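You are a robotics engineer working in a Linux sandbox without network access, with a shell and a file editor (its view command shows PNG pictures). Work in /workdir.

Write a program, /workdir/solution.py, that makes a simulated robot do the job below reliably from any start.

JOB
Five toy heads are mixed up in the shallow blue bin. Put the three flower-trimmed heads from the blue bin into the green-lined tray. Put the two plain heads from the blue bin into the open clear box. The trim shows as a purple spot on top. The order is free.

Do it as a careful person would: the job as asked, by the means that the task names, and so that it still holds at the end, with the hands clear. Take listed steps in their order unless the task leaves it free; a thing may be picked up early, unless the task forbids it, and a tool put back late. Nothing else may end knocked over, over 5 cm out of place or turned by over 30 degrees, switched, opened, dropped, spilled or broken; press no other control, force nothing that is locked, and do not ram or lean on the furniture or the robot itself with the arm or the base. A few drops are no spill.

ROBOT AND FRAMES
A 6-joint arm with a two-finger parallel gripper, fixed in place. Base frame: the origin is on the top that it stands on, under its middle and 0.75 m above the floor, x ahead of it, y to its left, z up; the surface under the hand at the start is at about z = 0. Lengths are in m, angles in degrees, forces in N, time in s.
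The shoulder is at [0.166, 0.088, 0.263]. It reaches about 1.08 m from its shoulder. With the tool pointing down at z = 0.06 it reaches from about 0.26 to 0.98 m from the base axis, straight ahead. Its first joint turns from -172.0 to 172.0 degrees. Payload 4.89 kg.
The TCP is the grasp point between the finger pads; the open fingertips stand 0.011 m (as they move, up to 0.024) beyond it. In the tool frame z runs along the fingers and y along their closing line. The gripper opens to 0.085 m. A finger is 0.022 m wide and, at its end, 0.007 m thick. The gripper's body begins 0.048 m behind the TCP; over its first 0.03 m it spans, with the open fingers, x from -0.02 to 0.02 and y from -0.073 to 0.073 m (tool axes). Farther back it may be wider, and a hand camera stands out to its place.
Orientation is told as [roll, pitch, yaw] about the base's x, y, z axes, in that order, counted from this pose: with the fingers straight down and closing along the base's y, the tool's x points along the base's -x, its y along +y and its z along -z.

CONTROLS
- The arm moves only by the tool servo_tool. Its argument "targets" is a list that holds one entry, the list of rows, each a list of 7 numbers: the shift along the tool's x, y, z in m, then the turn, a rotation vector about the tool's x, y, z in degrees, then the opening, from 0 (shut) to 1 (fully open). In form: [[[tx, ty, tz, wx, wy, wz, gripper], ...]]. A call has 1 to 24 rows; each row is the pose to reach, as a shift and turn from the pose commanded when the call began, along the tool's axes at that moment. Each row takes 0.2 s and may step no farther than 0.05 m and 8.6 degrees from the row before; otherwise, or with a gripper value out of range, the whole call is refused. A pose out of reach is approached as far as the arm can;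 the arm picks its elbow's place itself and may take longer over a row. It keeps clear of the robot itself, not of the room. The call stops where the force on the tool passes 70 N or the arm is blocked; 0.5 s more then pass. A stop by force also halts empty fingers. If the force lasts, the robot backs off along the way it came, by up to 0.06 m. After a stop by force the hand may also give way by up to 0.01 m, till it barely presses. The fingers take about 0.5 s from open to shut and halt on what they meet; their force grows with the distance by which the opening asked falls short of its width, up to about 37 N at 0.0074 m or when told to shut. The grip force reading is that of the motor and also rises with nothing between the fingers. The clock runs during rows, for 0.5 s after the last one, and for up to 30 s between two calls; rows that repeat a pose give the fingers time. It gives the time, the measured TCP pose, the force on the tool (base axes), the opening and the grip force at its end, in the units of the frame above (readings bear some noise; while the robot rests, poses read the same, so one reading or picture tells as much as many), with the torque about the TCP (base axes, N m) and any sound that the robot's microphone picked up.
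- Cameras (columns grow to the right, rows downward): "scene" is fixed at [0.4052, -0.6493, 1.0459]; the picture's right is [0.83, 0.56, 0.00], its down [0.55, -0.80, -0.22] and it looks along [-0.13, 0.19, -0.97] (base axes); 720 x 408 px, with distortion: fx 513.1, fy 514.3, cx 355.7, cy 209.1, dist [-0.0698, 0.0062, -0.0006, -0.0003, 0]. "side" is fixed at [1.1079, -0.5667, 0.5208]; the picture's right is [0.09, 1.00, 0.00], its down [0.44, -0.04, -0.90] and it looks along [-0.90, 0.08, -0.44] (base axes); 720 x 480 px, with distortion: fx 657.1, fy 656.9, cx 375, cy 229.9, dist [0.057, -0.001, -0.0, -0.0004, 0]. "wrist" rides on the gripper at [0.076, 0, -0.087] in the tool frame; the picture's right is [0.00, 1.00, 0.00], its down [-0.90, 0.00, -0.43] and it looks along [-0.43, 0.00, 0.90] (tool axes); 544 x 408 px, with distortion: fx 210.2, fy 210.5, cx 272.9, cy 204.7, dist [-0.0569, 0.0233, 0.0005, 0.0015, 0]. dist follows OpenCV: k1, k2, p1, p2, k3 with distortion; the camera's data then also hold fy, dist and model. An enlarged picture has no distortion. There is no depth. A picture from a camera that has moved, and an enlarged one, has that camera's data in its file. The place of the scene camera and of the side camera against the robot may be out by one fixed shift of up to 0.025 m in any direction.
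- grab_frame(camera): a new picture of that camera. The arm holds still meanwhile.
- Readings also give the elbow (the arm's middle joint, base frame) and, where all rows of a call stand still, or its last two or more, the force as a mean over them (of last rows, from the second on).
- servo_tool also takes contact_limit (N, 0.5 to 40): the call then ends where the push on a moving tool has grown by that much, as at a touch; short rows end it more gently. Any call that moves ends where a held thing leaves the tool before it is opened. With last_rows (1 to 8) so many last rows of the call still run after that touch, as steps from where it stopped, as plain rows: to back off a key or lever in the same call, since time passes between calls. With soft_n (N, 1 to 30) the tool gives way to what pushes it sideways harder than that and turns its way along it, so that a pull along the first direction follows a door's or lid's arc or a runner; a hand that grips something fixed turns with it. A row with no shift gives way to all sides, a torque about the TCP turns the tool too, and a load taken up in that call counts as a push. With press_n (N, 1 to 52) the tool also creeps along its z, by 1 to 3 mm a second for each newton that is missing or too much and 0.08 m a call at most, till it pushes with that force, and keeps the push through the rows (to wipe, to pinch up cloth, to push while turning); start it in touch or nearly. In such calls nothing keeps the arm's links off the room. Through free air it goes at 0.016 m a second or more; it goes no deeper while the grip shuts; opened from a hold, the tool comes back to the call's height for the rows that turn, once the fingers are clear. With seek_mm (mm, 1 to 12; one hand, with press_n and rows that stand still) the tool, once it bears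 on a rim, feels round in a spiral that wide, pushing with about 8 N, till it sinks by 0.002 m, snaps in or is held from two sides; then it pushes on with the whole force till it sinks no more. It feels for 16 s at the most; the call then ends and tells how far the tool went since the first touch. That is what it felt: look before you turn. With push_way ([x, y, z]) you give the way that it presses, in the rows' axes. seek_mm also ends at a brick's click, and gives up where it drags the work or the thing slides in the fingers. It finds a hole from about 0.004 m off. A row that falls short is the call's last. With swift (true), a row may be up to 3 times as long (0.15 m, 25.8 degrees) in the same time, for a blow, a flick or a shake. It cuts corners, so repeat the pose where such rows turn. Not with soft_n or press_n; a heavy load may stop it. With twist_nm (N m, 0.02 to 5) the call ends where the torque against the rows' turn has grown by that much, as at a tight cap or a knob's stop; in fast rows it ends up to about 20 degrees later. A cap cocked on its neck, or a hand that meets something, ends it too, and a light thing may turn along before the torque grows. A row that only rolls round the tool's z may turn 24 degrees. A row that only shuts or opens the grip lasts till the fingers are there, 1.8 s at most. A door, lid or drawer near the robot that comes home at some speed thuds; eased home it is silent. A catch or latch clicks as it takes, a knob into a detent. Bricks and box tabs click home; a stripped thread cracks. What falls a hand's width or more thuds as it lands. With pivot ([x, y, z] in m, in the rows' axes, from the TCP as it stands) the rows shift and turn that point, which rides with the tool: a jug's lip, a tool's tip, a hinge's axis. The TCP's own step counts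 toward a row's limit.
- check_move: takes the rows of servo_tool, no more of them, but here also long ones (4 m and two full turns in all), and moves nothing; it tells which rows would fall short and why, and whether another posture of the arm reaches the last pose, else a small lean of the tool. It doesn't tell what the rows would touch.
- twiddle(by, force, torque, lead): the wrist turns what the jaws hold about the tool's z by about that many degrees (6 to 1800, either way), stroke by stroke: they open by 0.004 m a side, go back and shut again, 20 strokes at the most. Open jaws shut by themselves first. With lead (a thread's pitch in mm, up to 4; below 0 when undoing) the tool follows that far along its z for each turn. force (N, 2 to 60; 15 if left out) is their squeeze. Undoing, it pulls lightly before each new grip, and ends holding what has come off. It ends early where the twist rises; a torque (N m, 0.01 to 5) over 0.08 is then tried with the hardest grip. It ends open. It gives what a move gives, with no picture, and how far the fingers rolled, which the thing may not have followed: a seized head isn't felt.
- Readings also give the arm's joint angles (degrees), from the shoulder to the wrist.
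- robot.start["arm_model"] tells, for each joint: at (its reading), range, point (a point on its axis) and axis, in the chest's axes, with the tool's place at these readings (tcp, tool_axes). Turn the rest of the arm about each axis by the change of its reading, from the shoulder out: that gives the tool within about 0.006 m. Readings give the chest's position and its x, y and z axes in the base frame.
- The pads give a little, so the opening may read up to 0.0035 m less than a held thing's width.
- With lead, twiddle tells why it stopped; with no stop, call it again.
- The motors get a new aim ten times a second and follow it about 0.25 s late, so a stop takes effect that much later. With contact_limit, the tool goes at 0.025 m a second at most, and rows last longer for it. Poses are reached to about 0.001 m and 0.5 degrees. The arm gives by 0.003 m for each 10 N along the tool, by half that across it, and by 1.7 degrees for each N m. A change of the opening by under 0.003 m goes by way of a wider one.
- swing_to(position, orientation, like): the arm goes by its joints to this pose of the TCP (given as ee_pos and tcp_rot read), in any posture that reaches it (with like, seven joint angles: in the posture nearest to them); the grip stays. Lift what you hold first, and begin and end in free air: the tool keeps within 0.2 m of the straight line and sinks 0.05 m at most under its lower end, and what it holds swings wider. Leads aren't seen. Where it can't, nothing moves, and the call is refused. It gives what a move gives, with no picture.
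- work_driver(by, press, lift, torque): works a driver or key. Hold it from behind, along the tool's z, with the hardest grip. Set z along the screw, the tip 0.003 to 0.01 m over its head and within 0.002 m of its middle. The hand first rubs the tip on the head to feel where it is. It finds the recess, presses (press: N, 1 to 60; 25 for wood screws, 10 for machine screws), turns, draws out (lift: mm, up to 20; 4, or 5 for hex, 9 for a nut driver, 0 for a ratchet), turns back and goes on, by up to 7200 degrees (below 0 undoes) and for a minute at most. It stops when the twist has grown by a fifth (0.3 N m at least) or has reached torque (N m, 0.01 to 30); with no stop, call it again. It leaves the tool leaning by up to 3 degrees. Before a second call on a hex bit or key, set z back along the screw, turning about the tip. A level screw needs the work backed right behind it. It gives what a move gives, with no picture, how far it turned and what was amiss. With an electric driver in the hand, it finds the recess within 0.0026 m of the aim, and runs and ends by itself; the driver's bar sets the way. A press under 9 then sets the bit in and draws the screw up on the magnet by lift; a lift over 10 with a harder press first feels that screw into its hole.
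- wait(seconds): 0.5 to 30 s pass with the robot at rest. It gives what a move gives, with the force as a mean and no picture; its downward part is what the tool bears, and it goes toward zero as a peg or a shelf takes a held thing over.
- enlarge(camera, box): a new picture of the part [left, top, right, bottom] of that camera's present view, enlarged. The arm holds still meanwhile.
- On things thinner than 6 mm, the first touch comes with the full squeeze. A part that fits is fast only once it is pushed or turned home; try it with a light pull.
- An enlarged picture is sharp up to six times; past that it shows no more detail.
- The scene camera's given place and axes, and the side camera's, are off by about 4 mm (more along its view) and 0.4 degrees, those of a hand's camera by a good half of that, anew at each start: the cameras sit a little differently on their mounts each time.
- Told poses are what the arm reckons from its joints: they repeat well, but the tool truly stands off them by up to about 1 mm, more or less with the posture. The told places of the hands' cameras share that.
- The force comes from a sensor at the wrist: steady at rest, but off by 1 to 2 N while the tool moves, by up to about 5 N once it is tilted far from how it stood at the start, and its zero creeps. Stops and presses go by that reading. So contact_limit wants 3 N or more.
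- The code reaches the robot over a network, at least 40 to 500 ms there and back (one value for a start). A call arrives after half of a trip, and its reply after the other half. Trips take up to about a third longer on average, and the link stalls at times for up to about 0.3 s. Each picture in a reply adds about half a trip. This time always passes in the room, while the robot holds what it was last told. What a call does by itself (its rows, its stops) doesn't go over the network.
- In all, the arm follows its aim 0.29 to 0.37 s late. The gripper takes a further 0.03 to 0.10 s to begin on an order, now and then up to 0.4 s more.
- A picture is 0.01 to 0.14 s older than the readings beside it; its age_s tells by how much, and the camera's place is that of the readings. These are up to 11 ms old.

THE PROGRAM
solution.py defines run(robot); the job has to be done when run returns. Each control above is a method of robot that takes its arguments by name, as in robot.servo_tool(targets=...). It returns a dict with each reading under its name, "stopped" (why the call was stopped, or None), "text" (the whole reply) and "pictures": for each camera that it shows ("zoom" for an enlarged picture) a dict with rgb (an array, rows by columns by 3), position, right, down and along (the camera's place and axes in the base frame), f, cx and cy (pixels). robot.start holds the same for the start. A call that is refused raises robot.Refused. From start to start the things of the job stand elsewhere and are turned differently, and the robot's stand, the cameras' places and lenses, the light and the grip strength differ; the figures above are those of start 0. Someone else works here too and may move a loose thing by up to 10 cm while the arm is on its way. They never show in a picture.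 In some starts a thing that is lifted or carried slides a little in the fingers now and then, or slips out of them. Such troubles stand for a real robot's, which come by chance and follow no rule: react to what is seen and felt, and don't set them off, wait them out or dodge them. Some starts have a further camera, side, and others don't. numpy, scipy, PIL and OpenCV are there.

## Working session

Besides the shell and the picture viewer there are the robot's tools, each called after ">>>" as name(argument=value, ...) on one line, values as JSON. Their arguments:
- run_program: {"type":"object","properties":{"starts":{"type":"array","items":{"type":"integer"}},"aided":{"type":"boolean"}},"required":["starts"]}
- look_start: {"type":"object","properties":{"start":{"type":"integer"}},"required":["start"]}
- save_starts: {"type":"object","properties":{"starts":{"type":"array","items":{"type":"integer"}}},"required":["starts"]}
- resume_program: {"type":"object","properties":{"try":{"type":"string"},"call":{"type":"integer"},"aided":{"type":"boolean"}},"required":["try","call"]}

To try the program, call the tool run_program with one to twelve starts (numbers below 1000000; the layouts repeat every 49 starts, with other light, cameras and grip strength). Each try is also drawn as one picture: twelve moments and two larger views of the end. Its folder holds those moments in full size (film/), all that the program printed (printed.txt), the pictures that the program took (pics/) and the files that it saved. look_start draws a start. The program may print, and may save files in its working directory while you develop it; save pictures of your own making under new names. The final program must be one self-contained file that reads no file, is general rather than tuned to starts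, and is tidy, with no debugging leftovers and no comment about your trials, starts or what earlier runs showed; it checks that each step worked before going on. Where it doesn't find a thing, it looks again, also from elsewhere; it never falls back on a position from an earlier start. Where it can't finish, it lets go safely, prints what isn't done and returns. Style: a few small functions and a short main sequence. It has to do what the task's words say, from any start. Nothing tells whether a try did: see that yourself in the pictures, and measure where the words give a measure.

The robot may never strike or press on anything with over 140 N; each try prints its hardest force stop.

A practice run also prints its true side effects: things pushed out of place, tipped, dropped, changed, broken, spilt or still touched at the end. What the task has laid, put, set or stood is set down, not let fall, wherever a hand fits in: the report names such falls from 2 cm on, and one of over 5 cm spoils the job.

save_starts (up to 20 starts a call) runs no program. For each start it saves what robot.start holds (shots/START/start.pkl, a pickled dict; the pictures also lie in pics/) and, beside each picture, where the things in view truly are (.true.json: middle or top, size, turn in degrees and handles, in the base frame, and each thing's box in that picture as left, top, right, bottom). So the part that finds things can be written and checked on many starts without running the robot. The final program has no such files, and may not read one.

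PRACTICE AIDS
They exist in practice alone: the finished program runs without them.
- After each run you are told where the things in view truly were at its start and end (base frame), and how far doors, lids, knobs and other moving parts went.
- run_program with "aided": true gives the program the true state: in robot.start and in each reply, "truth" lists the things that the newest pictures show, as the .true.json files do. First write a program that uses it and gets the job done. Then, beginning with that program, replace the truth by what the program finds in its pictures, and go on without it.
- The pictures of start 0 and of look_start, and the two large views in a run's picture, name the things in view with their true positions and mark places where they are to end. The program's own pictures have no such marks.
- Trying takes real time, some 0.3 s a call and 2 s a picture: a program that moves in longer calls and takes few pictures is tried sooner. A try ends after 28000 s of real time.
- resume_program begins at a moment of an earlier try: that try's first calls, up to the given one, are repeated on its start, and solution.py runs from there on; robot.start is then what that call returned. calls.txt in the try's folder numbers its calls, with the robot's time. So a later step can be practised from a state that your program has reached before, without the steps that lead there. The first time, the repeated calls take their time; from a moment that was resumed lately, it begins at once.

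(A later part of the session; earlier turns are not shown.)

>>> run_program(starts=[242,244,247,248], aided=true)

```text
start 242: the program ran to its end; ended at 555 s after 212 calls; force stops 1, the hardest at 70 N; side effects: sample box was pushed out of place; picture: runs/021_start242/film.png
truly, at the start (base frame, m): flower-trimmed head middle [0.516, -0.398, 0.016], turned -1.0 degrees; green-lined tray middle [0.356, -0.728, 0.013], turned -14.0 degrees; flower-trimmed head middle [0.524, -0.264, 0.015], turned -1.0 degrees; flower-trimmed head middle [0.556, -0.337, 0.016], turned 0.0 degrees; plain toy head middle [0.587, -0.411, 0.013], turned 0.0 degrees; sample box middle [0.181, -0.432, 0.03], turned -99.0 degrees; plain toy head middle [0.485, -0.324, 0.014], turned 0.0 degrees; flask lid middle [0.405, -0.543, 0.197], turned 0.0 degrees; tyre bag middle [0.288, -0.443, 0.025]; bear cub figure middle [0.119, -0.612, 0.036], turned -140.0 degrees; bear cub figure middle [0.097, -0.609, 0.031], turned -14.0 degrees; bench scale middle [0.01, -0.315, 0.009], turned 180.0 degrees; bear cub figure middle [0.144, -0.64, 0.048], turned 48.0 degrees; bear cub figure middle [0.051, -0.604, 0.033], turned -27.0 degrees; bear cub figure middle [0.113, -0.631, 0.035], turned 25.0 degrees; bear cub figure middle [0.065, -0.616, 0.033], turned -69.0 degrees
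truly, at the end (base frame, m): flower-trimmed head middle [0.434, -0.752, 0.015], turned -42.0 degrees; green-lined tray middle [0.356, -0.728, 0.013], turned -14.0 degrees; flower-trimmed head middle [0.43, -0.787, 0.015], turned -158.0 degrees; flower-trimmed head middle [0.421, -0.838, 0.014], turned -55.0 degrees; plain toy head middle [0.15, -0.488, 0.013], turned 14.0 degrees; sample box middle [0.159, -0.509, 0.03], turned -98.0 degrees; plain toy head middle [0.173, -0.491, 0.013], turned -37.0 degrees; flask lid middle [0.405, -0.543, 0.197], turned 0.0 degrees; bear cub figure middle [0.143, -0.658, 0.048], turned 46.0 degrees; bear cub figure middle [0.12, -0.63, 0.036], turned -143.0 degrees; bear cub figure middle [0.098, -0.626, 0.031], turned -16.0 degrees; bear cub figure middle [0.113, -0.649, 0.035], turned 24.0 degrees; bear cub figure middle [0.154, -0.648, 0.025], turned 41.0 degrees; bear cub figure middle [0.093, -0.653, 0.038], turned 166.0 degrees; bear cub figure middle [0.146, -0.669, 0.035], turned 135.0 degrees; bear cub figure middle [0.071, -0.652, 0.041], turned 13.0 degrees
truly, parts that move: dial turns from 0 (shut) to 355 (open) degrees: 0 at the start, 0 to 0 on the way, 0 at the end
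  dragged box [-0.021 -0.079]
  fooled green-lined tray [0.022 0.09 ]
  fooled blue bin [-0.026  0.06 ]
  MOVED sample box [0.181, -0.432, 0.03] [0.159, -0.509, 0.03] sort_heads/attempt/fetch/bin_heads/look_at:bin/look 156.4
  inspect blue bin [ 0.503 -0.288] 0.7 (array([ 0.529, -0.349]), 0.64)
  inspect green-lined tray [ 0.379 -0.639] 0.82 (array([ 0.357, -0.73 ]), 0.68)
  inspect clear box [ 0.181 -0.434] 0.67 (array([ 0.158, -0.511]), 0.63)
Setback: something was in the way
Setback: something was in the way
Setback: something was in the way
Setback: something was in the way
All five heads are sorted.
t 554 cpu 39 pics 51 drawn 0

start 244: the program ran to its end; ended at 592 s after 232 calls; force stops 0; side effects: sample box was pushed out of place; picture: runs/021_start244/film.png
truly, at the start (base frame, m): flower-trimmed head middle [0.932, -0.293, 0.016], turned -46.0 degrees; green-lined tray middle [0.585, -0.413, 0.013], turned -59.0 degrees; flower-trimmed head middle [1.033, -0.203, 0.015], turned -46.0 degrees; flower-trimmed head middle [1.003, -0.278, 0.016], turned -45.0 degrees; plain toy head middle [0.974, -0.352, 0.013], turned -45.0 degrees; sample box middle [0.863, 0.059, 0.03], turned 17.0 degrees; plain toy head middle [0.962, -0.219, 0.014], turned -45.0 degrees; bear cub figure middle [0.347, -0.326, 0.043], turned -104.0 degrees; bear cub figure middle [0.366, -0.276, 0.047], turned 126.0 degrees; bear cub figure middle [0.373, -0.295, 0.042], turned 48.0 degrees; bear cub figure middle [0.427, -0.27, 0.039], turned 138.0 degrees; bear cub figure middle [0.418, -0.244, 0.048], turned 155.0 degrees; bear cub figure middle [0.36, -0.32, 0.031], turned 161.0 degrees; bear cub figure middle [0.411, -0.282, 0.033], turned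 23.0 degrees; bear cub figure middle [0.317, -0.325, 0.039], turned -136.0 degrees; bear cub figure middle [0.384, -0.28, 0.035], turned -135.0 degrees
truly, at the end (base frame, m): flower-trimmed head middle [0.55, -0.521, 0.015], turned 124.0 degrees; green-lined tray middle [0.586, -0.413, 0.013], turned -59.0 degrees; flower-trimmed head middle [0.634, -0.487, 0.015], turned -24.0 degrees; flower-trimmed head middle [0.601, -0.486, 0.013], turned -156.0 degrees; plain toy head middle [0.921, 0.001, 0.013], turned 22.0 degrees; sample box middle [0.9, 0.008, 0.03], turned 17.0 degrees; plain toy head middle [0.878, 0.015, 0.013], turned 36.0 degrees; flask lid middle [0.751, -0.317, 0.197], turned -45.0 degrees; shallow bin middle [0.973, -0.264, 0.039], turned -22.0 degrees; vacuum flask middle [0.751, -0.317, 0.1], turned -45.0 degrees; liner sheet middle [0.984, -0.268, 0.013], its own corners [[0.844, -0.354, 0.005], [1.011, -0.419, 0.054], [1.106, -0.176, 0.054], [0.94, -0.111, 0.005]], 93% lying open; plain toy head middle [0.903, -0.43, 0.031], turned 135.0 degrees; plain toy head middle [0.875, -0.415, 0.019], turned -12.0 degrees; plain toy head middle [0.88, -0.433, 0.028], turned 78.0 degrees; plain toy head middle [0.905, -0.451, 0.035], turned -150.0 degrees; plain toy head middle [0.863, -0.444, 0.032], turned 115.0 degrees
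truly, parts that move: bench scale tare button slides from 0 (shut) to 2 (open) mm: -0 at the start, -0 to -0 on the way, -0 at the end
  dragged box [ 0.037 -0.055]
  fooled green-lined tray [-0.035  0.003]
  fooled blue bin [0.012 0.031]
  MOVED sample box [0.863, 0.059, 0.03] [0.9, 0.008, 0.03] sort_heads/attempt/fetch/bin_heads/look_at:bin/look 139.0
  inspect blue bin [ 0.983 -0.232] 0.55 (array([ 0.974, -0.265]), 0.68)
  MOVED shallow bin [0.976, -0.266, 0.039] [0.934, -0.249, 0.039] sort_heads/attempt/fetch/take_from_bin/draw_bin/shift_bin/look_at:bin/look 187.0
  inspect green-lined tray [ 0.549 -0.407] 0.74 (array([ 0.583, -0.41 ]), 0.69)
Setback: something was in the way
Setback: something was in the way
Setback: something was in the way
Setback: something was in the way
  inspect clear box [0.863 0.059] 0.7 (array([0.899, 0.009]), 0.64)
All five heads are sorted.
t 592 cpu 39 pics 50 drawn 2

start 247: the program ran to its end; ended at 586 s after 207 calls; force stops 0; side effects: sample box was pushed out of place; picture: runs/021_start247/film.png
truly, at the start (base frame, m): flower-trimmed head middle [0.932, -0.293, 0.016], turned -46.0 degrees; green-lined tray middle [0.586, -0.413, 0.013], turned -59.0 degrees; flower-trimmed head middle [1.033, -0.203, 0.015], turned -46.0 degrees; flower-trimmed head middle [1.003, -0.278, 0.016], turned -45.0 degrees; plain toy head middle [0.974, -0.352, 0.013], turned -45.0 degrees; sample box middle [0.823, 0.07, 0.03], turned 55.0 degrees; plain toy head middle [0.962, -0.218, 0.014], turned -45.0 degrees; bear cub figure middle [0.418, -0.092, 0.043], turned 123.0 degrees; bear cub figure middle [0.421, -0.113, 0.042], turned -31.0 degrees; bear cub figure middle [0.429, -0.075, 0.042], turned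 73.0 degrees; bear cub figure middle [0.409, -0.186, 0.053], turned -149.0 degrees; bear cub figure middle [0.417, -0.157, 0.047], turned 4.0 degrees; bear cub figure middle [0.449, -0.095, 0.04], turned 80.0 degrees; bear cub figure middle [0.45, -0.147, 0.041], turned -30.0 degrees; bear cub figure middle [0.424, -0.131, 0.033], turned -42.0 degrees; bear cub figure middle [0.459, -0.128, 0.033], turned -114.0 degrees
truly, at the end (base frame, m): flower-trimmed head middle [0.579, -0.489, 0.016], turned -179.0 degrees; green-lined tray middle [0.586, -0.415, 0.013], turned -59.0 degrees; flower-trimmed head middle [0.539, -0.532, 0.015], turned -38.0 degrees; flower-trimmed head middle [0.586, -0.521, 0.015], turned 148.0 degrees; plain toy head middle [0.807, 0.135, 0.013], turned -178.0 degrees; sample box middle [0.784, 0.121, 0.03], turned 55.0 degrees; plain toy head middle [0.762, 0.115, 0.013], turned 70.0 degrees; flask lid middle [0.751, -0.316, 0.197], turned -45.0 degrees; shallow bin middle [0.975, -0.264, 0.039], turned -21.0 degrees; vacuum flask middle [0.751, -0.316, 0.1], turned -45.0 degrees; liner sheet middle [0.986, -0.267, 0.013], its own corners [[0.846, -0.354, 0.004], [1.013, -0.419, 0.053], [1.107, -0.175, 0.055], [0.941, -0.11, 0.005]], 93% lying open; plain toy head middle [0.904, -0.43, 0.031], turned 135.0 degrees; plain toy head middle [0.875, -0.415, 0.019], turned -12.0 degrees; plain toy head middle [0.88, -0.432, 0.028], turned 78.0 degrees; plain toy head middle [0.905, -0.451, 0.035], turned -150.0 degrees; plain toy head middle [0.863, -0.444, 0.032], turned 115.0 degrees
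truly, parts that move: bench scale tare button slides from 0 (shut) to 2 (open) mm: -0 at the start, -0 to -0 on the way, -0 at the end; desk fan vanes turns from 0 (shut) to 180 (open) degrees: 0 at the start, 0 to 0 on the way, 0 at the end; desk fan speed dial turns from 0 (shut) to 120 (open) degrees: 0 at the start, 0 to 0 on the way, 0 at the end
  dragged box [-0.039  0.052]
  fooled green-lined tray [0.001 0.042]
  fooled blue bin [0.014 0.035]
  MOVED sample box [0.823, 0.07, 0.03] [0.784, 0.121, 0.03] sort_heads/attempt/fetch/bin_heads/look_at:bin/look 156.6
  inspect blue bin [ 0.99  -0.233] 0.49 (array([ 0.975, -0.267]), 0.62)
  MOVED shallow bin [0.976, -0.265, 0.039] [0.934, -0.249, 0.039] sort_heads/attempt/fetch/take_from_bin/draw_bin/shift_bin/look_at:bin/look 208.9
  inspect green-lined tray [ 0.583 -0.371] 0.65 (array([ 0.579, -0.414]), 0.59)
  inspect clear box [0.823 0.069] 0.54 (array([0.784, 0.12 ]), 0.49)
All five heads are sorted.
t 585 cpu 33 pics 46 drawn 2

start 248: the program ran to its end; ended at 520 s after 204 calls; force stops 0; side effects: sample box was pushed out of place; picture: runs/021_start248/film.png
truly, at the start (base frame, m): flower-trimmed head middle [0.932, -0.293, 0.016], turned -46.0 degrees; green-lined tray middle [0.586, -0.413, 0.013], turned -59.0 degrees; flower-trimmed head middle [1.033, -0.203, 0.015], turned -46.0 degrees; flower-trimmed head middle [1.003, -0.278, 0.016], turned -45.0 degrees; plain toy head middle [0.974, -0.352, 0.013], turned -45.0 degrees; sample box middle [0.899, 0.027, 0.03], turned -54.0 degrees; plain toy head middle [0.962, -0.218, 0.014], turned -45.0 degrees; bear cub figure middle [0.429, -0.075, 0.042], turned 73.0 degrees; bear cub figure middle [0.396, -0.061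, 0.035], turned 5.0 degrees; bear cub figure middle [0.418, -0.092, 0.043], turned 123.0 degrees; bear cub figure middle [0.449, -0.095, 0.04], turned 80.0 degrees; bear cub figure middle [0.422, -0.067, 0.024], turned -73.0 degrees; bear cub figure middle [0.381, -0.055, 0.025], turned 86.0 degrees; bear cub figure middle [0.405, -0.054, 0.023], turned 104.0 degrees; desk fan vanes middle [0.433, 0.33, 0.265], turned to 0.0 degrees (shut 0.0, open 180.0); bear cub figure middle [0.421, -0.113, 0.042], turned -31.0 degrees
truly, at the end (base frame, m): flower-trimmed head middle [0.64, -0.474, 0.015], turned 117.0 degrees; green-lined tray middle [0.586, -0.413, 0.013], turned -59.0 degrees; flower-trimmed head middle [0.575, -0.483, 0.015], turned -56.0 degrees; flower-trimmed head middle [0.54, -0.536, 0.015], turned -12.0 degrees; plain toy head middle [0.82, 0.047, 0.013], turned -105.0 degrees; sample box middle [0.824, 0.027, 0.03], turned -54.0 degrees; plain toy head middle [0.849, 0.015, 0.013], turned -39.0 degrees; flask lid middle [0.751, -0.316, 0.197], turned -45.0 degrees; shallow bin middle [0.975, -0.265, 0.039], turned -22.0 degrees; vacuum flask middle [0.751, -0.316, 0.1], turned -45.0 degrees; liner sheet middle [0.985, -0.268, 0.013], its own corners [[0.845, -0.355, 0.005], [1.011, -0.42, 0.054], [1.107, -0.177, 0.053], [0.941, -0.112, 0.005]], 93% lying open; plain toy head middle [0.904, -0.43, 0.031], turned 135.0 degrees; plain toy head middle [0.875, -0.415, 0.019], turned -12.0 degrees; plain toy head middle [0.88, -0.432, 0.028], turned 78.0 degrees; plain toy head middle [0.905, -0.451, 0.035], turned -150.0 degrees; plain toy head middle [0.863, -0.444, 0.032], turned 115.0 degrees
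truly, parts that move: desk fan vanes turns from 0 (shut) to 180 (open) degrees: 0 at the start, 0 to 0 on the way, 0 at the end; bench scale tare button slides from 0 (shut) to 2 (open) mm: -0 at the start, -0 to -0 on the way, -0 at the end
  dragged box [-0.076 -0.   ]
  fooled green-lined tray [0.071 0.044]
  fooled blue bin [-0.02   0.027]
  MOVED sample box [0.899, 0.027, 0.03] [0.824, 0.027, 0.03] sort_heads/attempt/fetch/bin_heads/look_at:bin/look 148.4
  inspect blue bin [ 0.952 -0.236] 0.58 (array([ 0.976, -0.265]), 0.72)
  inspect green-lined tray [ 0.656 -0.366] 0.72 (array([ 0.584, -0.413]), 0.52)
  MOVED shallow bin [0.976, -0.265, 0.039] [0.935, -0.25, 0.039] sort_heads/attempt/fetch/take_from_bin/draw_bin/shift_bin/look_at:bin/look 263.3
  inspect clear box [0.9   0.027] 0.74 (array([0.825, 0.027]), 0.63)
All five heads are sorted.
t 520 cpu 32 pics 46 drawn 2
```

```bash
cd /workdir; ls; ls runs | tail -30; cat dev/build.sh; wc -l dev/src/*
```

```text
dev
pics
runs
shots
solution.py
start0
014_start212
014_start213
015_start220
015_start221
015_start222
015_start223
015_start224
015_start225
016_start220
016_start223
016_start224
016_start225
017_start220
018_start220
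018_start221
018_start222
019_start220
019_start230
019_start231
019_start232
019_start233
019_start245
020_start240
020_start242
020_start243
020_start244
021_start242
021_start244
021_start247
021_start248
#!/bin/sh
cd /workdir/dev/src
cat a_geometry.py b_vision.py c_arm.py d_job.py > ../sol.py
if [ "$1" = final ]; then cp ../sol.py /workdir/solution.py; else cat ../sol.py z_wrap.py $1 > /workdir/solution.py; fi
  184 dev/src/a_geometry.py
  156 dev/src/b_vision.py
   84 dev/src/c_arm.py
  243 dev/src/d_job.py
   15 dev/src/x_drop.py
   32 dev/src/x_fault.py
   22 dev/src/x_move.py
   19 dev/src/x_probe.py
   55 dev/src/z_wrap.py
  810 total
```

```bash
cd /workdir/dev/src; cat a_geometry.py b_vision.py
```

```text
"""Sorts the toy heads of the blue bin: trimmed ones into the green-lined tray, plain ones into the clear box."""
from collections import namedtuple

import cv2
import numpy as np
from scipy.spatial.transform import Rotation as Rot

# A shape is a rounded rectangle with walls; "edges" are the insets at which its rim shows lines, and
# "tints" are the least shares of its area that have a given colour.
Shape = namedtuple("Shape", "name half corner top wall edges tints", defaults=(1.0, (), ()))
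Thing = namedtuple("Thing", "shape xy yaw fit", defaults=(0.0, 0.0))
Head = namedtuple("Head", "xy trimmed")
Spot = namedtuple("Spot", "xy yaw cost")

BIN = Shape("blue bin", (0.1525, 0.106), 0.018, 0.078, 0.018, (0.001, 0.0105), (("blue", 0.1),))
TRAY = Shape("green-lined tray", (0.159, 0.119), 0.03, 0.026, 0.018, (0.0, 0.005), (("green", 0.04), ("purple", 0.005)))
BOX = Shape("clear box", (0.081, 0.045), 0.027, 0.06, 0.009, (0.0005, 0.005))
FLASK = Shape("flask", (0.0275, 0.0275), 0.0275, 0.22, 1.0, (0.001, 0.003))
HEAD = Shape("head", (0.012, 0.012), 0.012, 0.024)
FENCE = Shape("whatever stands round the tray", (0.215, 0.175), 0.03, 0.12, 0.06)
MOUNT = Thing(Shape("robot's mount", (0.155, 0.185), 0.0, 0.11), np.array([0.018, -0.06]))
DUE = {TRAY: 3, BOX: 2}
FLOOR, HEAD_MIDDLE, LEAST_ROOM = 0.004, 0.0135, -0.003

DOWN = np.diag([-1.0, 1.0, -1.0])
SHOULDER = np.array([0.06, 0.0, 0.263])
UPPER_ARM, FOREARM, OFFSET, WRIST, HAND = 0.425, 0.392, 0.134, 0.1, 0.242
STRETCH, SWING_LIMIT, ROLL_LIMIT = 0.8135, np.radians(-105), np.radians(168)
FULL_GAP, STRAY_GAP, PICK_GAP, RELEASE_GAP, TIP = 0.085, 0.046, 0.038, 0.03, 0.0235
SURVEY_HEIGHT, TRAVEL_HEIGHT, HOVER_HEIGHT = 0.42, 0.3, 0.13
VIEW = [116, 0, 428, 234]
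DARK, WHITE = np.log(np.float32([75, 260]))
CELL, GOOD_FIT, PATIENCE = 0.001, 0.42, 8


class Setback(Exception):
    """A step did not work out."""


# ---------------------------------------------------------------- geometry

def turn(angle):
    c, s = np.cos(angle), np.sin(angle)
    return np.array([[c, -s], [s, c]])


def grid(centre, reach, cell=CELL):
    steps = np.arange(-round(reach / cell), round(reach / cell) + 1) * cell
    return np.stack(np.meshgrid(centre[0] + steps, centre[1] + steps), -1)


def apart(a, b):
    return np.linalg.norm(a - b, axis=-1)


def rim_distance(thing, xy):
    """How far level points lie outside the thing's outline; negative inside."""
    d = np.abs((xy - thing.xy) @ turn(thing.yaw)) - thing.shape.half + thing.shape.corner
    return np.linalg.norm(np.maximum(d, 0), axis=-1) + np.minimum(d.max(-1), 0) - thing.shape.corner


def near_side(thing):
    """The direction from a thing's middle to the long wall that is nearer to the robot."""
    normal = turn(thing.yaw)[:, 1]
    return -normal * np.sign(normal @ thing.xy)


def wall_distance(thing, points):
    """How far points in space are from the thing's walls, which slope inward."""
    side = rim_distance(thing, points[..., :2])
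    up = points[..., 2] - thing.shape.top
    side = np.maximum(side, -side - thing.shape.wall * (0.6 - 0.4 * np.minimum(up, 0) / thing.shape.top))
    return np.hypot(np.maximum(side, 0), np.maximum(up, 0)) + np.minimum(np.maximum(side, up), 0)


# ---------------------------------------------------------------- planning

def posture(p, R):
    """A tool pose as the arm's swing, the reach and height of its wrist, and the hand's pitch, side lean and roll."""
    x, y, z = (p - HAND * R[..., 2] - SHOULDER).T
    ahead = np.sqrt(np.maximum(x * x + y * y - OFFSET ** 2, 1e-6))
    swing = np.arctan2(y, x) - np.arctan2(OFFSET, ahead)
    hand = Rot.from_rotvec(np.multiply.outer(-swing, [0, 0, 1])) * Rot.from_matrix(R @ DOWN)
    pitch, side, roll = hand.as_euler("YXZ").T
    return np.stack([swing, ahead - WRIST * np.cos(pitch), z + WRIST * np.sin(pitch), pitch, side, roll], -1)


def links(q):
    """The joints from the elbow on, the TCP and the tool's axes for an array of postures."""
    swing, reach, height, pitch = q[:, :4].T
    arm = Rot.from_rotvec(np.outer(swing, [0, 0, 1]))
    span = np.hypot(reach, height)
    rise = np.arctan2(height, reach) + np.arccos(
        np.clip((UPPER_ARM ** 2 + span ** 2 - FOREARM ** 2) / (2 * UPPER_ARM * span), -1, 1))
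    side = np.full(len(q), OFFSET)
    joints = [(UPPER_ARM * np.cos(rise), 0 * side, UPPER_ARM * np.sin(rise)), (reach, 0 * side, height),
              (reach, side, height), (reach + WRIST * np.cos(pitch), side, height - WRIST * np.sin(pitch))]
    joints = [SHOULDER + arm.apply(np.stack(joint, -1)) for joint in joints]
    R = (arm * Rot.from_euler("YXZ", q[:, 3:])).as_matrix() @ DOWN
    return joints, joints[-1] + HAND * R[..., 2], R


def tool_pose(q):
    _, p, R = links(q[None])
    return p[0], R[0]


def hand_spheres(gap):
    """Fingers, camera and gripper body as spheres (x, y, z, radius) in the tool frame."""
    finger = [(0.007, 0.004, 0.019, 0.004), (0.005, 0.007, 0.003, 0.007), (0.008, 0.016, -0.022, 0.013),
              (0.008, 0.024, -0.045, 0.013), (0.008, 0.04, -0.07, 0.014)]
    spheres = [(a * x, b * (gap / 2 + y), z, r) for x, y, z, r in finger for a in (-1, 1) for b in (-1, 1)]
    spheres += [(0, 0, -0.075, 0.03), (0.08, 0, -0.097, 0.023), (-0.035, 0, -0.097, 0.026)]
    return np.array(spheres + [(0, 0, z, 0.041) for z in np.arange(-0.11, -0.28, -0.025)])


def clearance(q, gap, things):
    """The least room between the things and the forearm, wrist and hand, for an array of postures."""
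    (elbow, wrist, knee, centre), p, R = links(q)
    hand = hand_spheres(gap)
    centres, radii = [p[:, None] + hand[:, :3] @ R.transpose(0, 2, 1)], [hand[:, 3]]
    for a, b, start, end, count, radius in ((elbow, wrist, 0.0, 1.04, 14, 0.064), (wrist, knee, 0.3, 1.0, 4, 0.043),
                                            (knee, centre, -0.37, 1.0, 6, 0.046)):
        centres.append(a[:, None] + np.linspace(start, end, count)[:, None] * (b - a)[:, None])
        radii.append(np.full(count, radius))
    centres, radii = np.concatenate(centres, 1), np.concatenate(radii)
    return np.min([(wall_distance(thing, centres) - radii).min(1) for thing in things], 0)


def lifted(q, height):
    """The same postures with the TCP at least this high, drawn in as far as the arm's length needs."""
    q = np.array(q)
    q[..., 2] += np.maximum(height - links(np.atleast_2d(q))[1][:, 2], 0).reshape(q.shape[:-1])
    q[..., 1] = np.minimum(q[..., 1], np.sqrt(STRETCH ** 2 - q[..., 2] ** 2))
    return q


def attitudes(yaws, leans=0, sides=0):
    angles = np.stack(np.meshgrid(yaws, np.radians(leans), np.radians(sides)), -1).reshape(-1, 3)
    return Rot.from_euler("ZYX", angles).as_matrix() @ DOWN


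def pinch_points(R):
    """Where, in the tool frame, a head lying on a floor sits between the pads when the tips just miss that floor."""
    across = -0.009 * R[:, 2, 0]
    dip = (0.011 - np.abs(across)) * np.abs(R[:, 2, 0]) + 0.018 * np.abs(R[:, 2, 1])
    overlap = (HEAD_MIDDLE - FLOOR - 0.0015 - dip) / -R[:, 2, 2]
    return np.stack([across, 0 * across, TIP - overlap], -1)


def best_posture(p, R, gap, things, cost=0.0):
    """Of these tool poses, the one that is most upright and roomy on its way down, as (posture, room)."""
    q = posture(p, R)
    cost = cost + 6 * np.arccos(np.clip(-R[:, 2, 2], -1, 1)) + 5 * np.abs(R[:, 2, 1])
    reached = (np.hypot(q[:, 1], q[:, 2]) < STRETCH) & (q[:, 0] > SWING_LIMIT) & (np.abs(q[:, 5]) < ROLL_LIMIT)
    if not reached.any():
        return None, -1.0
    q, cost = q[reached], cost[reached]
    hover = lifted(q, HOVER_HEIGHT)
    path = [*np.linspace(q, hover, 4), *np.linspace(hover, lifted(q, TRAVEL_HEIGHT), 3)[1:]]
    room = np.min([clearance(step, gap, things) for step in path], 0)
    best = np.argmin(cost + (np.maximum(0.013 - room, 0) / 0.004) ** 2)
    return q[best], room[best]


def view_posture(xy, height, roll):
    """The most upright posture at this height in which the wrist camera looks at xy."""
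    bearing = np.arctan2(*(xy - SHOULDER[:2])[::-1])
    R = Rot.from_euler("ZYZ", [(bearing, -lean, roll) for lean in np.radians(np.arange(0, 61, 3))]).as_matrix() @ DOWN
    sight, eye = R @ [-0.1, 0, 1], R @ [0.076, 0, -0.087]
    q = posture(np.r_[xy, 0] - eye + sight * ((height + eye[:, 2]) / sight[:, 2])[:, None], R)
    q[:, 0] = np.maximum(q[:, 0], SWING_LIMIT)
    return lifted(q[np.argmax(np.hypot(q[:, 1], q[:, 2]) < STRETCH - 0.005)], height)


def survey_points(centre, reach):
    """Places to look at, in arcs round the robot, that cover the table within reach of centre."""
    points = []
    for k, radius in enumerate(np.arange(0.33, 1.0, 0.2)):
        bearings = np.arange(-2.0, 2.0, 0.24 / radius)[::1 if k % 2 else -1]
        points += [SHOULDER[:2] + turn(bearing) @ [radius, 0] for bearing in bearings]
    return [xy for xy in points if apart(xy, centre) < reach]


# ---------------------------------------------------------------- seeing

def top_view(picture, xy, z):
    """The logarithm of the picture's colours, laid out on the level grid xy at height z, and where it is seen."""
    rays = np.dstack([xy, np.full(xy.shape[:2], z)]) - picture["position"]
    depth = np.maximum(rays @ picture["along"], 1e-3)
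    x, y = rays @ picture["right"] / depth, rays @ picture["down"] / depth
    k1, k2 = picture.get("dist", (0, 0))[:2]
    r = np.minimum(x * x + y * y, 3)
    scale = picture["f"] * (1 + r * (k1 + r * k2))
    uv = np.dstack([picture["cx"] + scale * x, picture["cy"] + scale * y]).astype(np.float32)
    seen = ((uv > 2) & (uv < np.subtract(picture["rgb"].shape[1::-1], 3))).all(-1)
    rgb = cv2.remap(picture["rgb"], np.clip(uv, -9, 9999), None, cv2.INTER_CUBIC, borderMode=cv2.BORDER_REPLICATE)
    return np.log(rgb + np.float32(15)), seen


def colours(view):
    red, green, blue = view.transpose(2, 0, 1)
    return {"blue": (blue - red > 0.7) & (green > red), "purple": (red - green > 0.15) & (blue - green > 0.3),
            "green": (green - (red + blue) / 2 > 0.14) & (green > blue + 0.15)}


def edge_field(pictures, xy, z):
    """Edge directions as doubled-angle vectors. Only edges that truly lie at height z agree between pictures."""
    total, count = np.zeros(xy.shape, np.float32), np.zeros(xy.shape[:2], np.float32)
    for picture in pictures:
        view, seen = top_view(picture, xy, z)
        gy, gx = np.gradient(cv2.GaussianBlur(view, (0, 0), 0.7), axis=(0, 1))
        weight = seen / ((gx * gx + gy * gy).sum(-1) + 4e-4)
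        total += np.dstack([(gx * gx - gy * gy).sum(-1) * weight, (2 * gx * gy).sum(-1) * weight])
        count += seen
    return total / np.maximum(count, min(len(pictures), 2))[..., None]


def rim_kernel(shape, yaw, cell):
    depth = -rim_distance(Thing(shape, 0, yaw), grid((0, 0), np.hypot(*shape.half) + 0.002, cell))
    weight = sum(np.maximum(1 - np.abs(depth - inset) / cell, 0) for inset in shape.edges)
    normal = 2 * np.arctan2(*np.gradient(depth))
    return (np.dstack([np.cos(normal), np.sin(normal)]) * weight[..., None] / weight.sum()).astype(np.float32)


def match_rim(shape, pictures, centre, reach, cell, yaws, count=1):
    """The best fits of the shape's rim within reach of centre."""
    kernels = [rim_kernel(shape, yaw, cell) for yaw in yaws]
    margin = len(kernels[0]) // 2
    xy = grid(centre, reach + margin * cell, cell)
    field, xy = edge_field(pictures, xy, shape.top), xy[margin:-margin, margin:-margin]
    scores = np.array([cv2.matchTemplate(field, kernel, cv2.TM_CCORR) for kernel in kernels])
    best, found = np.where(apart(xy, centre) <= reach, scores.max(0), -1), []
    for _ in range(count):
        i, j = np.unravel_index(best.argmax(), best.shape)
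        found.append(Thing(shape, xy[i, j], yaws[scores[:, i, j].argmax()], best[i, j]))
        best[apart(xy, xy[i, j]) < 0.05] = -1
    return found


def has_tints(thing, pictures):
    xy = grid(thing.xy, max(thing.shape.half), 0.002)
    inside = rim_distance(thing, xy) < 0
    views = [top_view(picture, xy, thing.shape.top / 2) for picture in pictures]
    return all(any((colours(view)[name] & seen)[inside].mean() > share for view, seen in views)
               for name, share in thing.shape.tints)


def refine(thing, pictures):
    """The close fit of a thing whose place is nearly known."""
    yaws = thing.yaw + np.radians(np.arange(-2, 2.1, 0.5))
    thing = match_rim(thing.shape, pictures, thing.xy, 0.008, CELL, yaws)[0]
    return thing if has_tints(thing, pictures) else thing._replace(fit=0.0)


def candidates(shape, pictures, centre, reach, count, guesses=()):
    """The likeliest places of a shape within reach of centre, best first."""
    yaws = np.radians(np.arange(0, 180 if shape.half[0] > shape.half[1] else 1, 3))
    rough = [*guesses, *match_rim(shape, pictures, centre, reach, 0.002, yaws, count)]
    return sorted((refine(thing, pictures) for thing in rough), key=lambda thing: -thing.fit)


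def disc(radius):
    inside = np.linalg.norm(grid((0, 0), radius), axis=-1) <= radius
    return (inside / inside.sum()).astype(np.float32)


def flowers(view):
    return cv2.dilate(np.uint8(colours(view)["purple"]), np.ones((3, 3))) > 0


def blobs(contrast, xy, faintest):
    """The places of the head-sized patches that stand out of a contrast map."""
    body = cv2.morphologyEx(contrast.astype(np.float32), cv2.MORPH_OPEN, np.uint8(disc(0.005) > 0))
    response, places = cv2.filter2D(np.minimum(body, 3 * faintest), -1, disc(0.011)), []
    while response.max() > faintest:
        places.append(xy[np.unravel_index(response.argmax(), response.shape)])
        response[apart(xy, places[-1]) < 0.019] = 0
    return places


def centred_head(view, xy, centre):
    """Centres a head on its warm tint, allowing for the way that shade makes things bluer."""
    purple = flowers(view)
    warmth = cv2.GaussianBlur(view[..., 0] - view[..., 2] - 0.5 * view[..., 1], (0, 0), 0.6)
    for _ in range(4):
        away = apart(xy, centre)
        ground, body = np.median(warmth[(away > 0.015) & (away < 0.019)]), np.median(warmth[(away < 0.01) & ~purple])
        weight = np.where(purple, 1, np.clip(5 * (warmth - ground) / max(body - ground, 0.02) - 1, 1e-3, 1))
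        centre = np.average(xy[away < 0.0145], 0, weight[away < 0.0145])
    return Head(centre, purple[away < 0.0135].mean() > 0.02)


def heads_in_bin(picture, bin_):
    xy = grid(bin_.xy, 0.18)
    view, seen = top_view(picture, xy, HEAD_MIDDLE)
    floor = seen & (rim_distance(bin_, xy) < -0.012) & ~colours(view)["blue"]
    warmth = cv2.GaussianBlur(view[..., 0] - view[..., 2], (0, 0), 0.8)
    warmth = np.clip(warmth - np.median(warmth[floor]), 0, 0.5) * floor
    liner = cv2.medianBlur(np.uint8(warmth * 500), 45) / 500
    contrast = np.where(flowers(view) & floor, 1, np.maximum(warmth - liner, 0))
    return [centred_head(view, xy, place) for place in blobs(contrast, xy, 0.06)]


def new_heads(before, after, centre, reach):
    """The heads that show in the later of two pictures of a place, as lone patches turned yellower or brighter."""
    xy = grid(centre, reach)
    (old, seen_before), (new, seen) = top_view(before, xy, HEAD_MIDDLE), top_view(after, xy, HEAD_MIDDLE)
    seen &= seen_before & ~colours(old)["blue"] & ~colours(new)["blue"]
    gain = np.median((new - old)[seen], 0)
    white = WHITE + np.minimum(gain, 0)
    change = cv2.GaussianBlur(np.minimum(new, white) - np.minimum(old + gain, white), (0, 0), 0.8)
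    purple = flowers(new) & ~flowers(old)
    contrast = np.where(purple, 1, np.maximum(change[..., 1] - change[..., 2], 0.4 * change.min(-1)))
    contrast = np.clip(contrast, 0, 0.12) * (seen & (new.max(-1) > DARK))
    contrast = np.maximum(contrast - cv2.medianBlur(np.uint8(contrast * 2000), 51) / 2000, 0)
    return [Head(place, purple[apart(xy, place) < 0.0135].mean() > 0.02) for place in blobs(contrast, xy, 0.028)]


def tray_spots(picture, tray, offset):
    """Where in the tray a head and the fingers, offset from it, have the most bare lining round them."""
    xy, patch = grid(tray.xy, 0.2), grid((0, 0), 0.028)
    view, seen = top_view(picture, xy, HEAD_MIDDLE)
    bare = cv2.medianBlur(np.uint8(colours(view)["green"] & seen & (rim_distance(tray, xy) < -0.016)), 3)
    room = CELL * (cv2.distanceTransform(bare, cv2.DIST_L2, 5) - cv2.distanceTransform(1 - bare, cv2.DIST_L2, 5))
    places, spots = xy[::3, ::3].reshape(-1, 2), []
    for yaw in tray.yaw + np.radians(np.arange(0, 360, 15)):
        fingers = (np.abs(patch @ turn(yaw) - [offset, 0]) < [0.011, 0.02]).all(-1)
        least = cv2.erode(room, np.uint8(fingers | (apart(patch, 0) < 0.013)))[::3, ::3].ravel()
        spots += [Spot(places[k], yaw, -1500 * min(least[k], 0.006)) for k in np.argsort(-least)[:8]]
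    return spots


def open_spots(holder, taken):
    """Spots just off a holder's middle and away from the places taken, with the fingers closing along its length."""
    places = [holder.xy + turn(holder.yaw) @ [along, across] for along in (-0.019, 0.019) for across in (-0.01, 0.01)]
    return [Spot(xy, holder.yaw + quarter, sum(1000 * max(0.032 - apart(xy, other), 0) for other in taken))
            for xy in places for quarter in (-np.pi / 2, np.pi / 2)]
```

```bash
cd /workdir/dev/src; cat c_arm.py d_job.py
```

```text
# ---------------------------------------------------------------- moving

class Arm:
    def __init__(self, robot):
        self.robot, self.state, self.gap = robot, robot.start, FULL_GAP
        self.camera_shift = np.zeros(2)

    def pose(self):
        R = Rot.from_euler("xyz", self.state["tcp_rot"], degrees=True).as_matrix() @ DOWN
        return np.array(self.state["ee_pos"]), R

    def holds(self):
        return self.gap == 0 and self.state["finger_gap"] > 0.008

    def send(self, rows, **options):
        try:
            self.state = self.robot.servo_tool(targets=[[[*row, self.gap / FULL_GAP] for row in rows]], **options)
        except self.robot.Refused as refusal:
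            raise Setback(str(refusal)) from refusal

    def grip(self, gap):
        self.gap = gap
        self.send([[0.0] * 6])
        return self.state["finger_gap"]

    def move(self, goal, **options):
        """Eases over to a posture, or up to a touch if a contact limit is given, and tells whether it got there."""
        held, (p0, R0) = self.holds(), self.pose()
        start = posture(p0, R0)
        _, p, R = links(np.linspace(start, goal, 21))
        turns = np.degrees(Rot.from_matrix(R[:-1].transpose(0, 2, 1) @ R[1:]).magnitude())
        count = int(30 * max(apart(p[1:], p[:-1]).max() / 0.04, turns.max() / 7.5)) + 2
        if count > 24:
            return self.move((start + goal) / 2, **options) and self.move(goal, **options)
        t = np.linspace(0, 1, count + 1)[1:, None]
        _, p, R = links(start + (goal - start) * t * t * (3 - 2 * t))
        self.send(np.c_[(p - p0) @ R0, Rot.from_matrix(R0.T @ R).as_rotvec(degrees=True)].tolist(), **options)
        if held and not self.holds():
            raise Setback("the head slipped out")
        if self.state["stopped"] and not options:
            raise Setback(self.state["stopped"])
        return np.abs(posture(*self.pose()) - goal).max() < 0.04

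    def rise(self, height=TRAVEL_HEIGHT):
        for level in (HOVER_HEIGHT, height):
            if self.pose()[0][2] < level - 0.01:
                self.move(lifted(posture(*self.pose()), level))

    def reach_down(self, goal, slack):
        """Comes over a posture from above, feels its way down and makes sure that it ends within slack of it."""
        self.rise()
        if not (self.move(lifted(goal, TRAVEL_HEIGHT)) and self.move(lifted(goal, HOVER_HEIGHT))):
            raise Setback("the arm cannot get there")
        self.move(goal, contact_limit=4.5)
        if apart(self.pose()[0], tool_pose(goal)[0]) > slack:
            raise Setback("something was in the way")

    def release(self):
        """Lets go just clear of what the fingers may bear on, so that they do not drag it along."""
        p, R = self.pose()
        self.move(posture(p + [0, 0, 0.002], R))
        self.grip(RELEASE_GAP)

    def look(self, xy, height=TRAVEL_HEIGHT, roll=0.0):
        self.rise(height)
        self.move(view_posture(xy, height, roll))
        picture = self.robot.enlarge(camera="wrist", box=VIEW)["pictures"]["zoom"]
        return dict(picture, position=picture["position"] + self.camera_shift @ [picture["right"], picture["down"]])

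    def look_twice(self, xy, height=TRAVEL_HEIGHT):
        """Two pictures of a place, with the hand half a turn apart."""
        rolls = (-1.7, np.pi - 1.7)[::1 if posture(*self.pose())[5] < 0 else -1]
        return [self.look(xy, height, roll) for roll in rolls]

    def calibrate(self, bin_):
        """Takes out the wrist camera's sideways error, which shifts the heads oppositely in opposite views."""
        pictures = self.look_twice(bin_.xy)
        first, second = (heads_in_bin(picture, bin_) for picture in pictures)
        steps = [a.xy - b.xy for a in first for b in second if apart(a.xy, b.xy) < 0.015]
        if len(steps) > 2:
            axes = [np.c_[picture["right"], picture["down"]][:2] for picture in pictures]
            self.camera_shift -= np.linalg.solve(axes[0] - axes[1], np.median(steps, 0))


# ---------------------------------------------------------------- the job

def inspect(arm, guess):
    """The thing as a close look from two sides shows it near the guess, or None."""
    pictures = arm.look_twice(guess.xy, max(TRAVEL_HEIGHT, guess.shape.top + 0.15))
    thing = candidates(guess.shape, pictures, guess.xy, 0.12, 3, [guess])[0]
    return thing if thing.fit > GOOD_FIT else None


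def search(arm, shape, pictures, centre, reach):
    """Finds a shape in the pictures or, failing that, in new ones taken from higher up and turned."""
    for again in (False, True):
        if again:
            pictures = [arm.look(xy, SURVEY_HEIGHT + 0.06, 1.2) for xy in survey_points(centre, reach)]
        for guess in candidates(shape, pictures, centre, reach, 6):
            thing = guess.fit > GOOD_FIT / 2 and inspect(arm, guess)
            if thing:
                return thing
    raise Setback(f"the {shape.name} was not found")


def attempt(step, *args):
    try:
        step(*args)
        return True
    except Setback as setback:
        print("Setback:", setback)
        return False


class Job:
    def __init__(self, robot):
        self.arm, self.things, self.survey = Arm(robot), {}, []
        self.delivered = {shape: [] for shape in DUE}
        self.bound_for, self.pinch, self.last_held = None, None, np.zeros(2)
        self.plain_places, self.tried, self.vain_searches = [], [], 0
        self.drawn = np.zeros(2)

    def owed(self, shape):
        return DUE[shape] - len(self.delivered[shape])

    def find(self, shape, pictures, centre, reach):
        self.things[shape] = search(self.arm, shape, pictures, centre, reach)

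    def find_things(self):
        self.find(BIN, [self.arm.robot.start["pictures"]["scene"]], np.array([0.55, 0.0]), 0.7)
        centre = self.things[BIN].xy
        self.arm.calibrate(self.things[BIN])
        self.survey = [(xy, self.arm.look(xy, SURVEY_HEIGHT)) for xy in survey_points(centre, 0.47)]
        pictures = [picture for _, picture in self.survey]
        attempt(self.find, FLASK, pictures, centre, 0.5)
        self.find(TRAY, pictures, centre, 0.55)
        self.find(BOX, pictures, centre, 0.55)

    def look_at(self, shape):
        """Takes a picture of a thing from above and notes its place, following it if it has been moved."""
        for _ in range(3):
            known = self.things[shape]
            picture = self.arm.look(known.xy)
            thing = refine(known, [picture])
            if thing.fit < 0.85 * known.fit:
                thing = inspect(self.arm, known) or search(self.arm, shape, [picture], known.xy, 0.25)
            self.things[shape] = thing
            if apart(thing.xy, known.xy) < 0.015:
                return picture
        raise Setback(f"the {shape.name} cannot be made out")

    def bin_heads(self):
        """The heads in the bin. If too many look plain, the one away from the plain ones' places lies on its trim."""
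        picture, bin_ = self.look_at(BIN), self.things[BIN]
        heads = heads_in_bin(picture, bin_)
        heads = heads or max((heads_in_bin(other, bin_) for other in self.arm.look_twice(bin_.xy)), key=len)
        trimmed, plain = [head for head in heads if head.trimmed], [head for head in heads if not head.trimmed]
        plain.sort(key=lambda head: min((apart(head.xy - bin_.xy, xy) for xy in self.plain_places), default=0))
        while len(plain) > self.owed(BOX) and len(trimmed) < self.owed(TRAY):
            trimmed.append(plain.pop()._replace(trimmed=True))
        self.plain_places = [head.xy - bin_.xy for head in plain]
        return trimmed * (self.owed(TRAY) > 0) + plain * (self.owed(BOX) > 0)

    def stray_heads(self):
        """Looks over the table again, beginning where a head was last held, for heads that were not there before."""
        self.arm.grip(FULL_GAP)
        for xy, before in sorted(self.survey, key=lambda view: apart(view[0], self.last_held)):
            for head in new_heads(before, self.arm.look(xy, SURVEY_HEIGHT), xy, 0.25):
                if all(rim_distance(thing, head.xy) > -0.008 for thing in self.things.values()):
                    yield head._replace(trimmed=self.owed(TRAY) > 0 and (head.trimmed or not self.owed(BOX)))

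    def obstacles(self, heads=(), without=None):
        things = [thing for shape, thing in self.things.items() if shape is not without]
        return [MOUNT, *things, *(Thing(HEAD, head.xy) for head in heads)]

    def misses(self, xy, reach=0.025):
        return sum(apart(place[:2], xy) < reach for place, _ in self.tried)

    def plan(self, p, R, gap, things, cost):
        """The best of these tool poses, shunning what has been tried in vain."""
        for place, axes in self.tried:
            cost = cost + 4 * (apart(p, place) < 0.025) * (R[:, :, 1] @ axes[:, 1]) ** 2
        return best_posture(p, R, gap, things, cost)

    def shift_bin(self, step):
        """Pinches the bin's near wall, slides the bin along the table and sees that it has followed."""
        arm, bin_ = self.arm, self.things[BIN]
        p = np.tile(np.r_[bin_.xy + near_side(bin_) * 0.1, BIN.top + 0.002], (2, 1))
        goal, room = best_posture(p, attitudes([bin_.yaw, bin_.yaw + np.pi]), 0.04, self.obstacles(without=BIN))
        if room < 0:
            raise Setback("the bin's wall is out of reach")
        arm.grip(0.04)
        arm.reach_down(goal, 0.005)
        arm.grip(0.008)
        p, R = arm.pose()
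        arm.move(posture(p + np.r_[step, 0], R), contact_limit=15)
        arm.grip(0.04)
        self.things[BIN] = bin_._replace(xy=bin_.xy + step)
        self.look_at(BIN)
        self.drawn = self.drawn + self.things[BIN].xy - bin_.xy
        if apart(self.things[BIN].xy, bin_.xy + step) > 0.012:
            raise Setback("the bin did not follow")

    def draw_bin(self):
        """Draws a far-off bin a little nearer, if its neighbours leave room for that."""
        bin_ = self.things[BIN]
        xy = grid(bin_.xy, 0.25, 0.003)
        taken = xy[np.min([rim_distance(thing, xy) for thing in self.obstacles(without=BIN)], 0) < 0.006]
        for length in np.arange(0.043, 0.015, -0.005):
            step = near_side(bin_) * length
            if np.linalg.norm(bin_.xy) > 0.95 and (rim_distance(bin_, taken - step) > 0).all():
                self.shift_bin(step)
                return True
        return False

    def return_bin(self):
        if np.linalg.norm(self.drawn) > 0.012:
            self.look_at(BIN)
            self.shift_bin(-self.drawn)

    def plan_grasp(self, head, heads, height, gap):
        R = attitudes(np.radians(np.arange(0, 360, 8)), np.arange(-39, 40, 3), (-5, 0, 5))
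        p = np.r_[head.xy, height] - np.einsum("nij,nj->ni", R, pinch_points(R))
        things = self.obstacles(other for other in heads if 0 < apart(other.xy, head.xy) < 0.08)
        return self.plan(p, R, gap, things, 0.5 * np.abs(R[:, :2, 1] @ near_side(self.things[BIN])))

    def grasp(self, head, goal, room, gap):
        if room < LEAST_ROOM:
            raise Setback("the head is out of reach")
        self.tried.append(tool_pose(goal))
        self.arm.grip(gap)
        self.arm.reach_down(goal, 0.006)
        if not 0.016 < self.arm.grip(0) < 0.03:
            self.arm.grip(gap)
            raise Setback("the grasp missed")
        self.tried.pop()
        self.bound_for, self.pinch = TRAY if head.trimmed else BOX, pinch_points(tool_pose(goal)[1][None])[0]

    def take_from_bin(self, heads):
        """Grasps the handiest head, trimmed ones first, or else draws the bin nearer."""
        plans = [(head, *self.plan_grasp(head, heads, HEAD_MIDDLE, PICK_GAP)) for head in heads]
        merits = [(room > LEAST_ROOM, -self.misses(head.xy), head.trimmed, room) for head, _, room in plans]
        if min(room for _, _, room in plans) > 0.004 or not self.draw_bin():
            self.grasp(*plans[merits.index(max(merits))], PICK_GAP)

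    def take_from_table(self):
        for head in self.stray_heads():
            goal, room = self.plan_grasp(head, [], HEAD_MIDDLE - FLOOR, STRAY_GAP)
            if room > LEAST_ROOM and self.misses(head.xy) < 2:
                self.grasp(head, goal, room, STRAY_GAP)
                return
        self.vain_searches += 1

    def fetch(self):
        """Takes a head from the bin or, if none is left there, one that has fallen on the table."""
        heads = self.bin_heads()
        if heads:
            self.take_from_bin(heads)
        else:
            self.return_bin()
            self.take_from_table()

    def set_down(self, spots, things):
        """Sets the head on the floor at the best of the spots, or on other heads if they keep being in the way."""
        R = np.array([attitudes(spot.yaw, np.arange(-20, 21, 5), (-7, 0, 7)) for spot in spots])
        p = np.array([np.r_[spot.xy, HEAD_MIDDLE] for spot in spots])[:, None] - R @ self.pinch
        cost = np.repeat([spot.cost for spot in spots], R.shape[1])
        goal, room = self.plan(p.reshape(-1, 3), R.reshape(-1, 3, 3), RELEASE_GAP, things, cost)
        if room < LEAST_ROOM:
            raise Setback("there is no room to set the head down")
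        crowded = self.misses(tool_pose(goal)[0][:2], 0.06) > 2
        self.tried.append(tool_pose(goal))
        self.arm.reach_down(goal, 0.028 if crowded else 0.014)
        self.arm.release()
        self.tried.pop()

    def see_delivered(self, shape, before):
        """Makes sure that the new head nearest to where the hand has let go lies inside the holder."""
        spot = self.arm.pose()[0][:2]
        after, holder = self.look_at(shape), self.things[shape]
        head = min(new_heads(before, after, spot, 0.12), key=lambda head: apart(head.xy, spot), default=None)
        if head is None or rim_distance(holder, head.xy) > -0.008:
            raise Setback(f"the head does not show in the {shape.name}")
        self.delivered[shape].append(head.xy - holder.xy)

    def deliver(self):
        shape = self.bound_for
        before, holder = self.look_at(shape), self.things[shape]
        if shape is TRAY:
            fence = holder._replace(shape=FENCE)
            self.set_down(tray_spots(before, holder, self.pinch[0]), self.obstacles(without=TRAY) + [fence])
        else:
            self.set_down(open_spots(holder, [holder.xy + xy for xy in self.delivered[shape]]), self.obstacles())
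        self.see_delivered(shape, before)

    def put_back(self):
        taken = [head.xy for head in self.bin_heads()]
        self.set_down(open_spots(self.things[BIN], taken), self.obstacles())

    def sort_heads(self):
        setbacks = 0
        while any(map(self.owed, DUE)) and setbacks < PATIENCE and self.vain_searches < 2:
            if self.arm.holds():
                setbacks += not attempt(self.deliver)
                self.last_held = self.arm.pose()[0][:2]
            else:
                setbacks += not attempt(self.fetch)

    def tidy_up(self):
        """Empties the hand, puts the bin back where it stood and lifts the hand clear."""
        for _ in range(4):
            attempt(self.put_back if self.arm.holds() else self.return_bin)
        attempt(self.arm.rise)

    def undone(self):
        undone = [f"{self.owed(shape)} head(s) not seen into the {shape.name}" for shape in DUE if self.owed(shape)]
        if np.linalg.norm(self.drawn) > 0.012:
            undone.append("the bin is not back in its place")
        return undone


def run(robot):
    job = Job(robot)
    if attempt(job.find_things) or attempt(job.find_things):
        job.sort_heads()
    job.tidy_up()
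    print("Not done: " + "; ".join(job.undone()) if job.undone() else "All five heads are sorted.")
```

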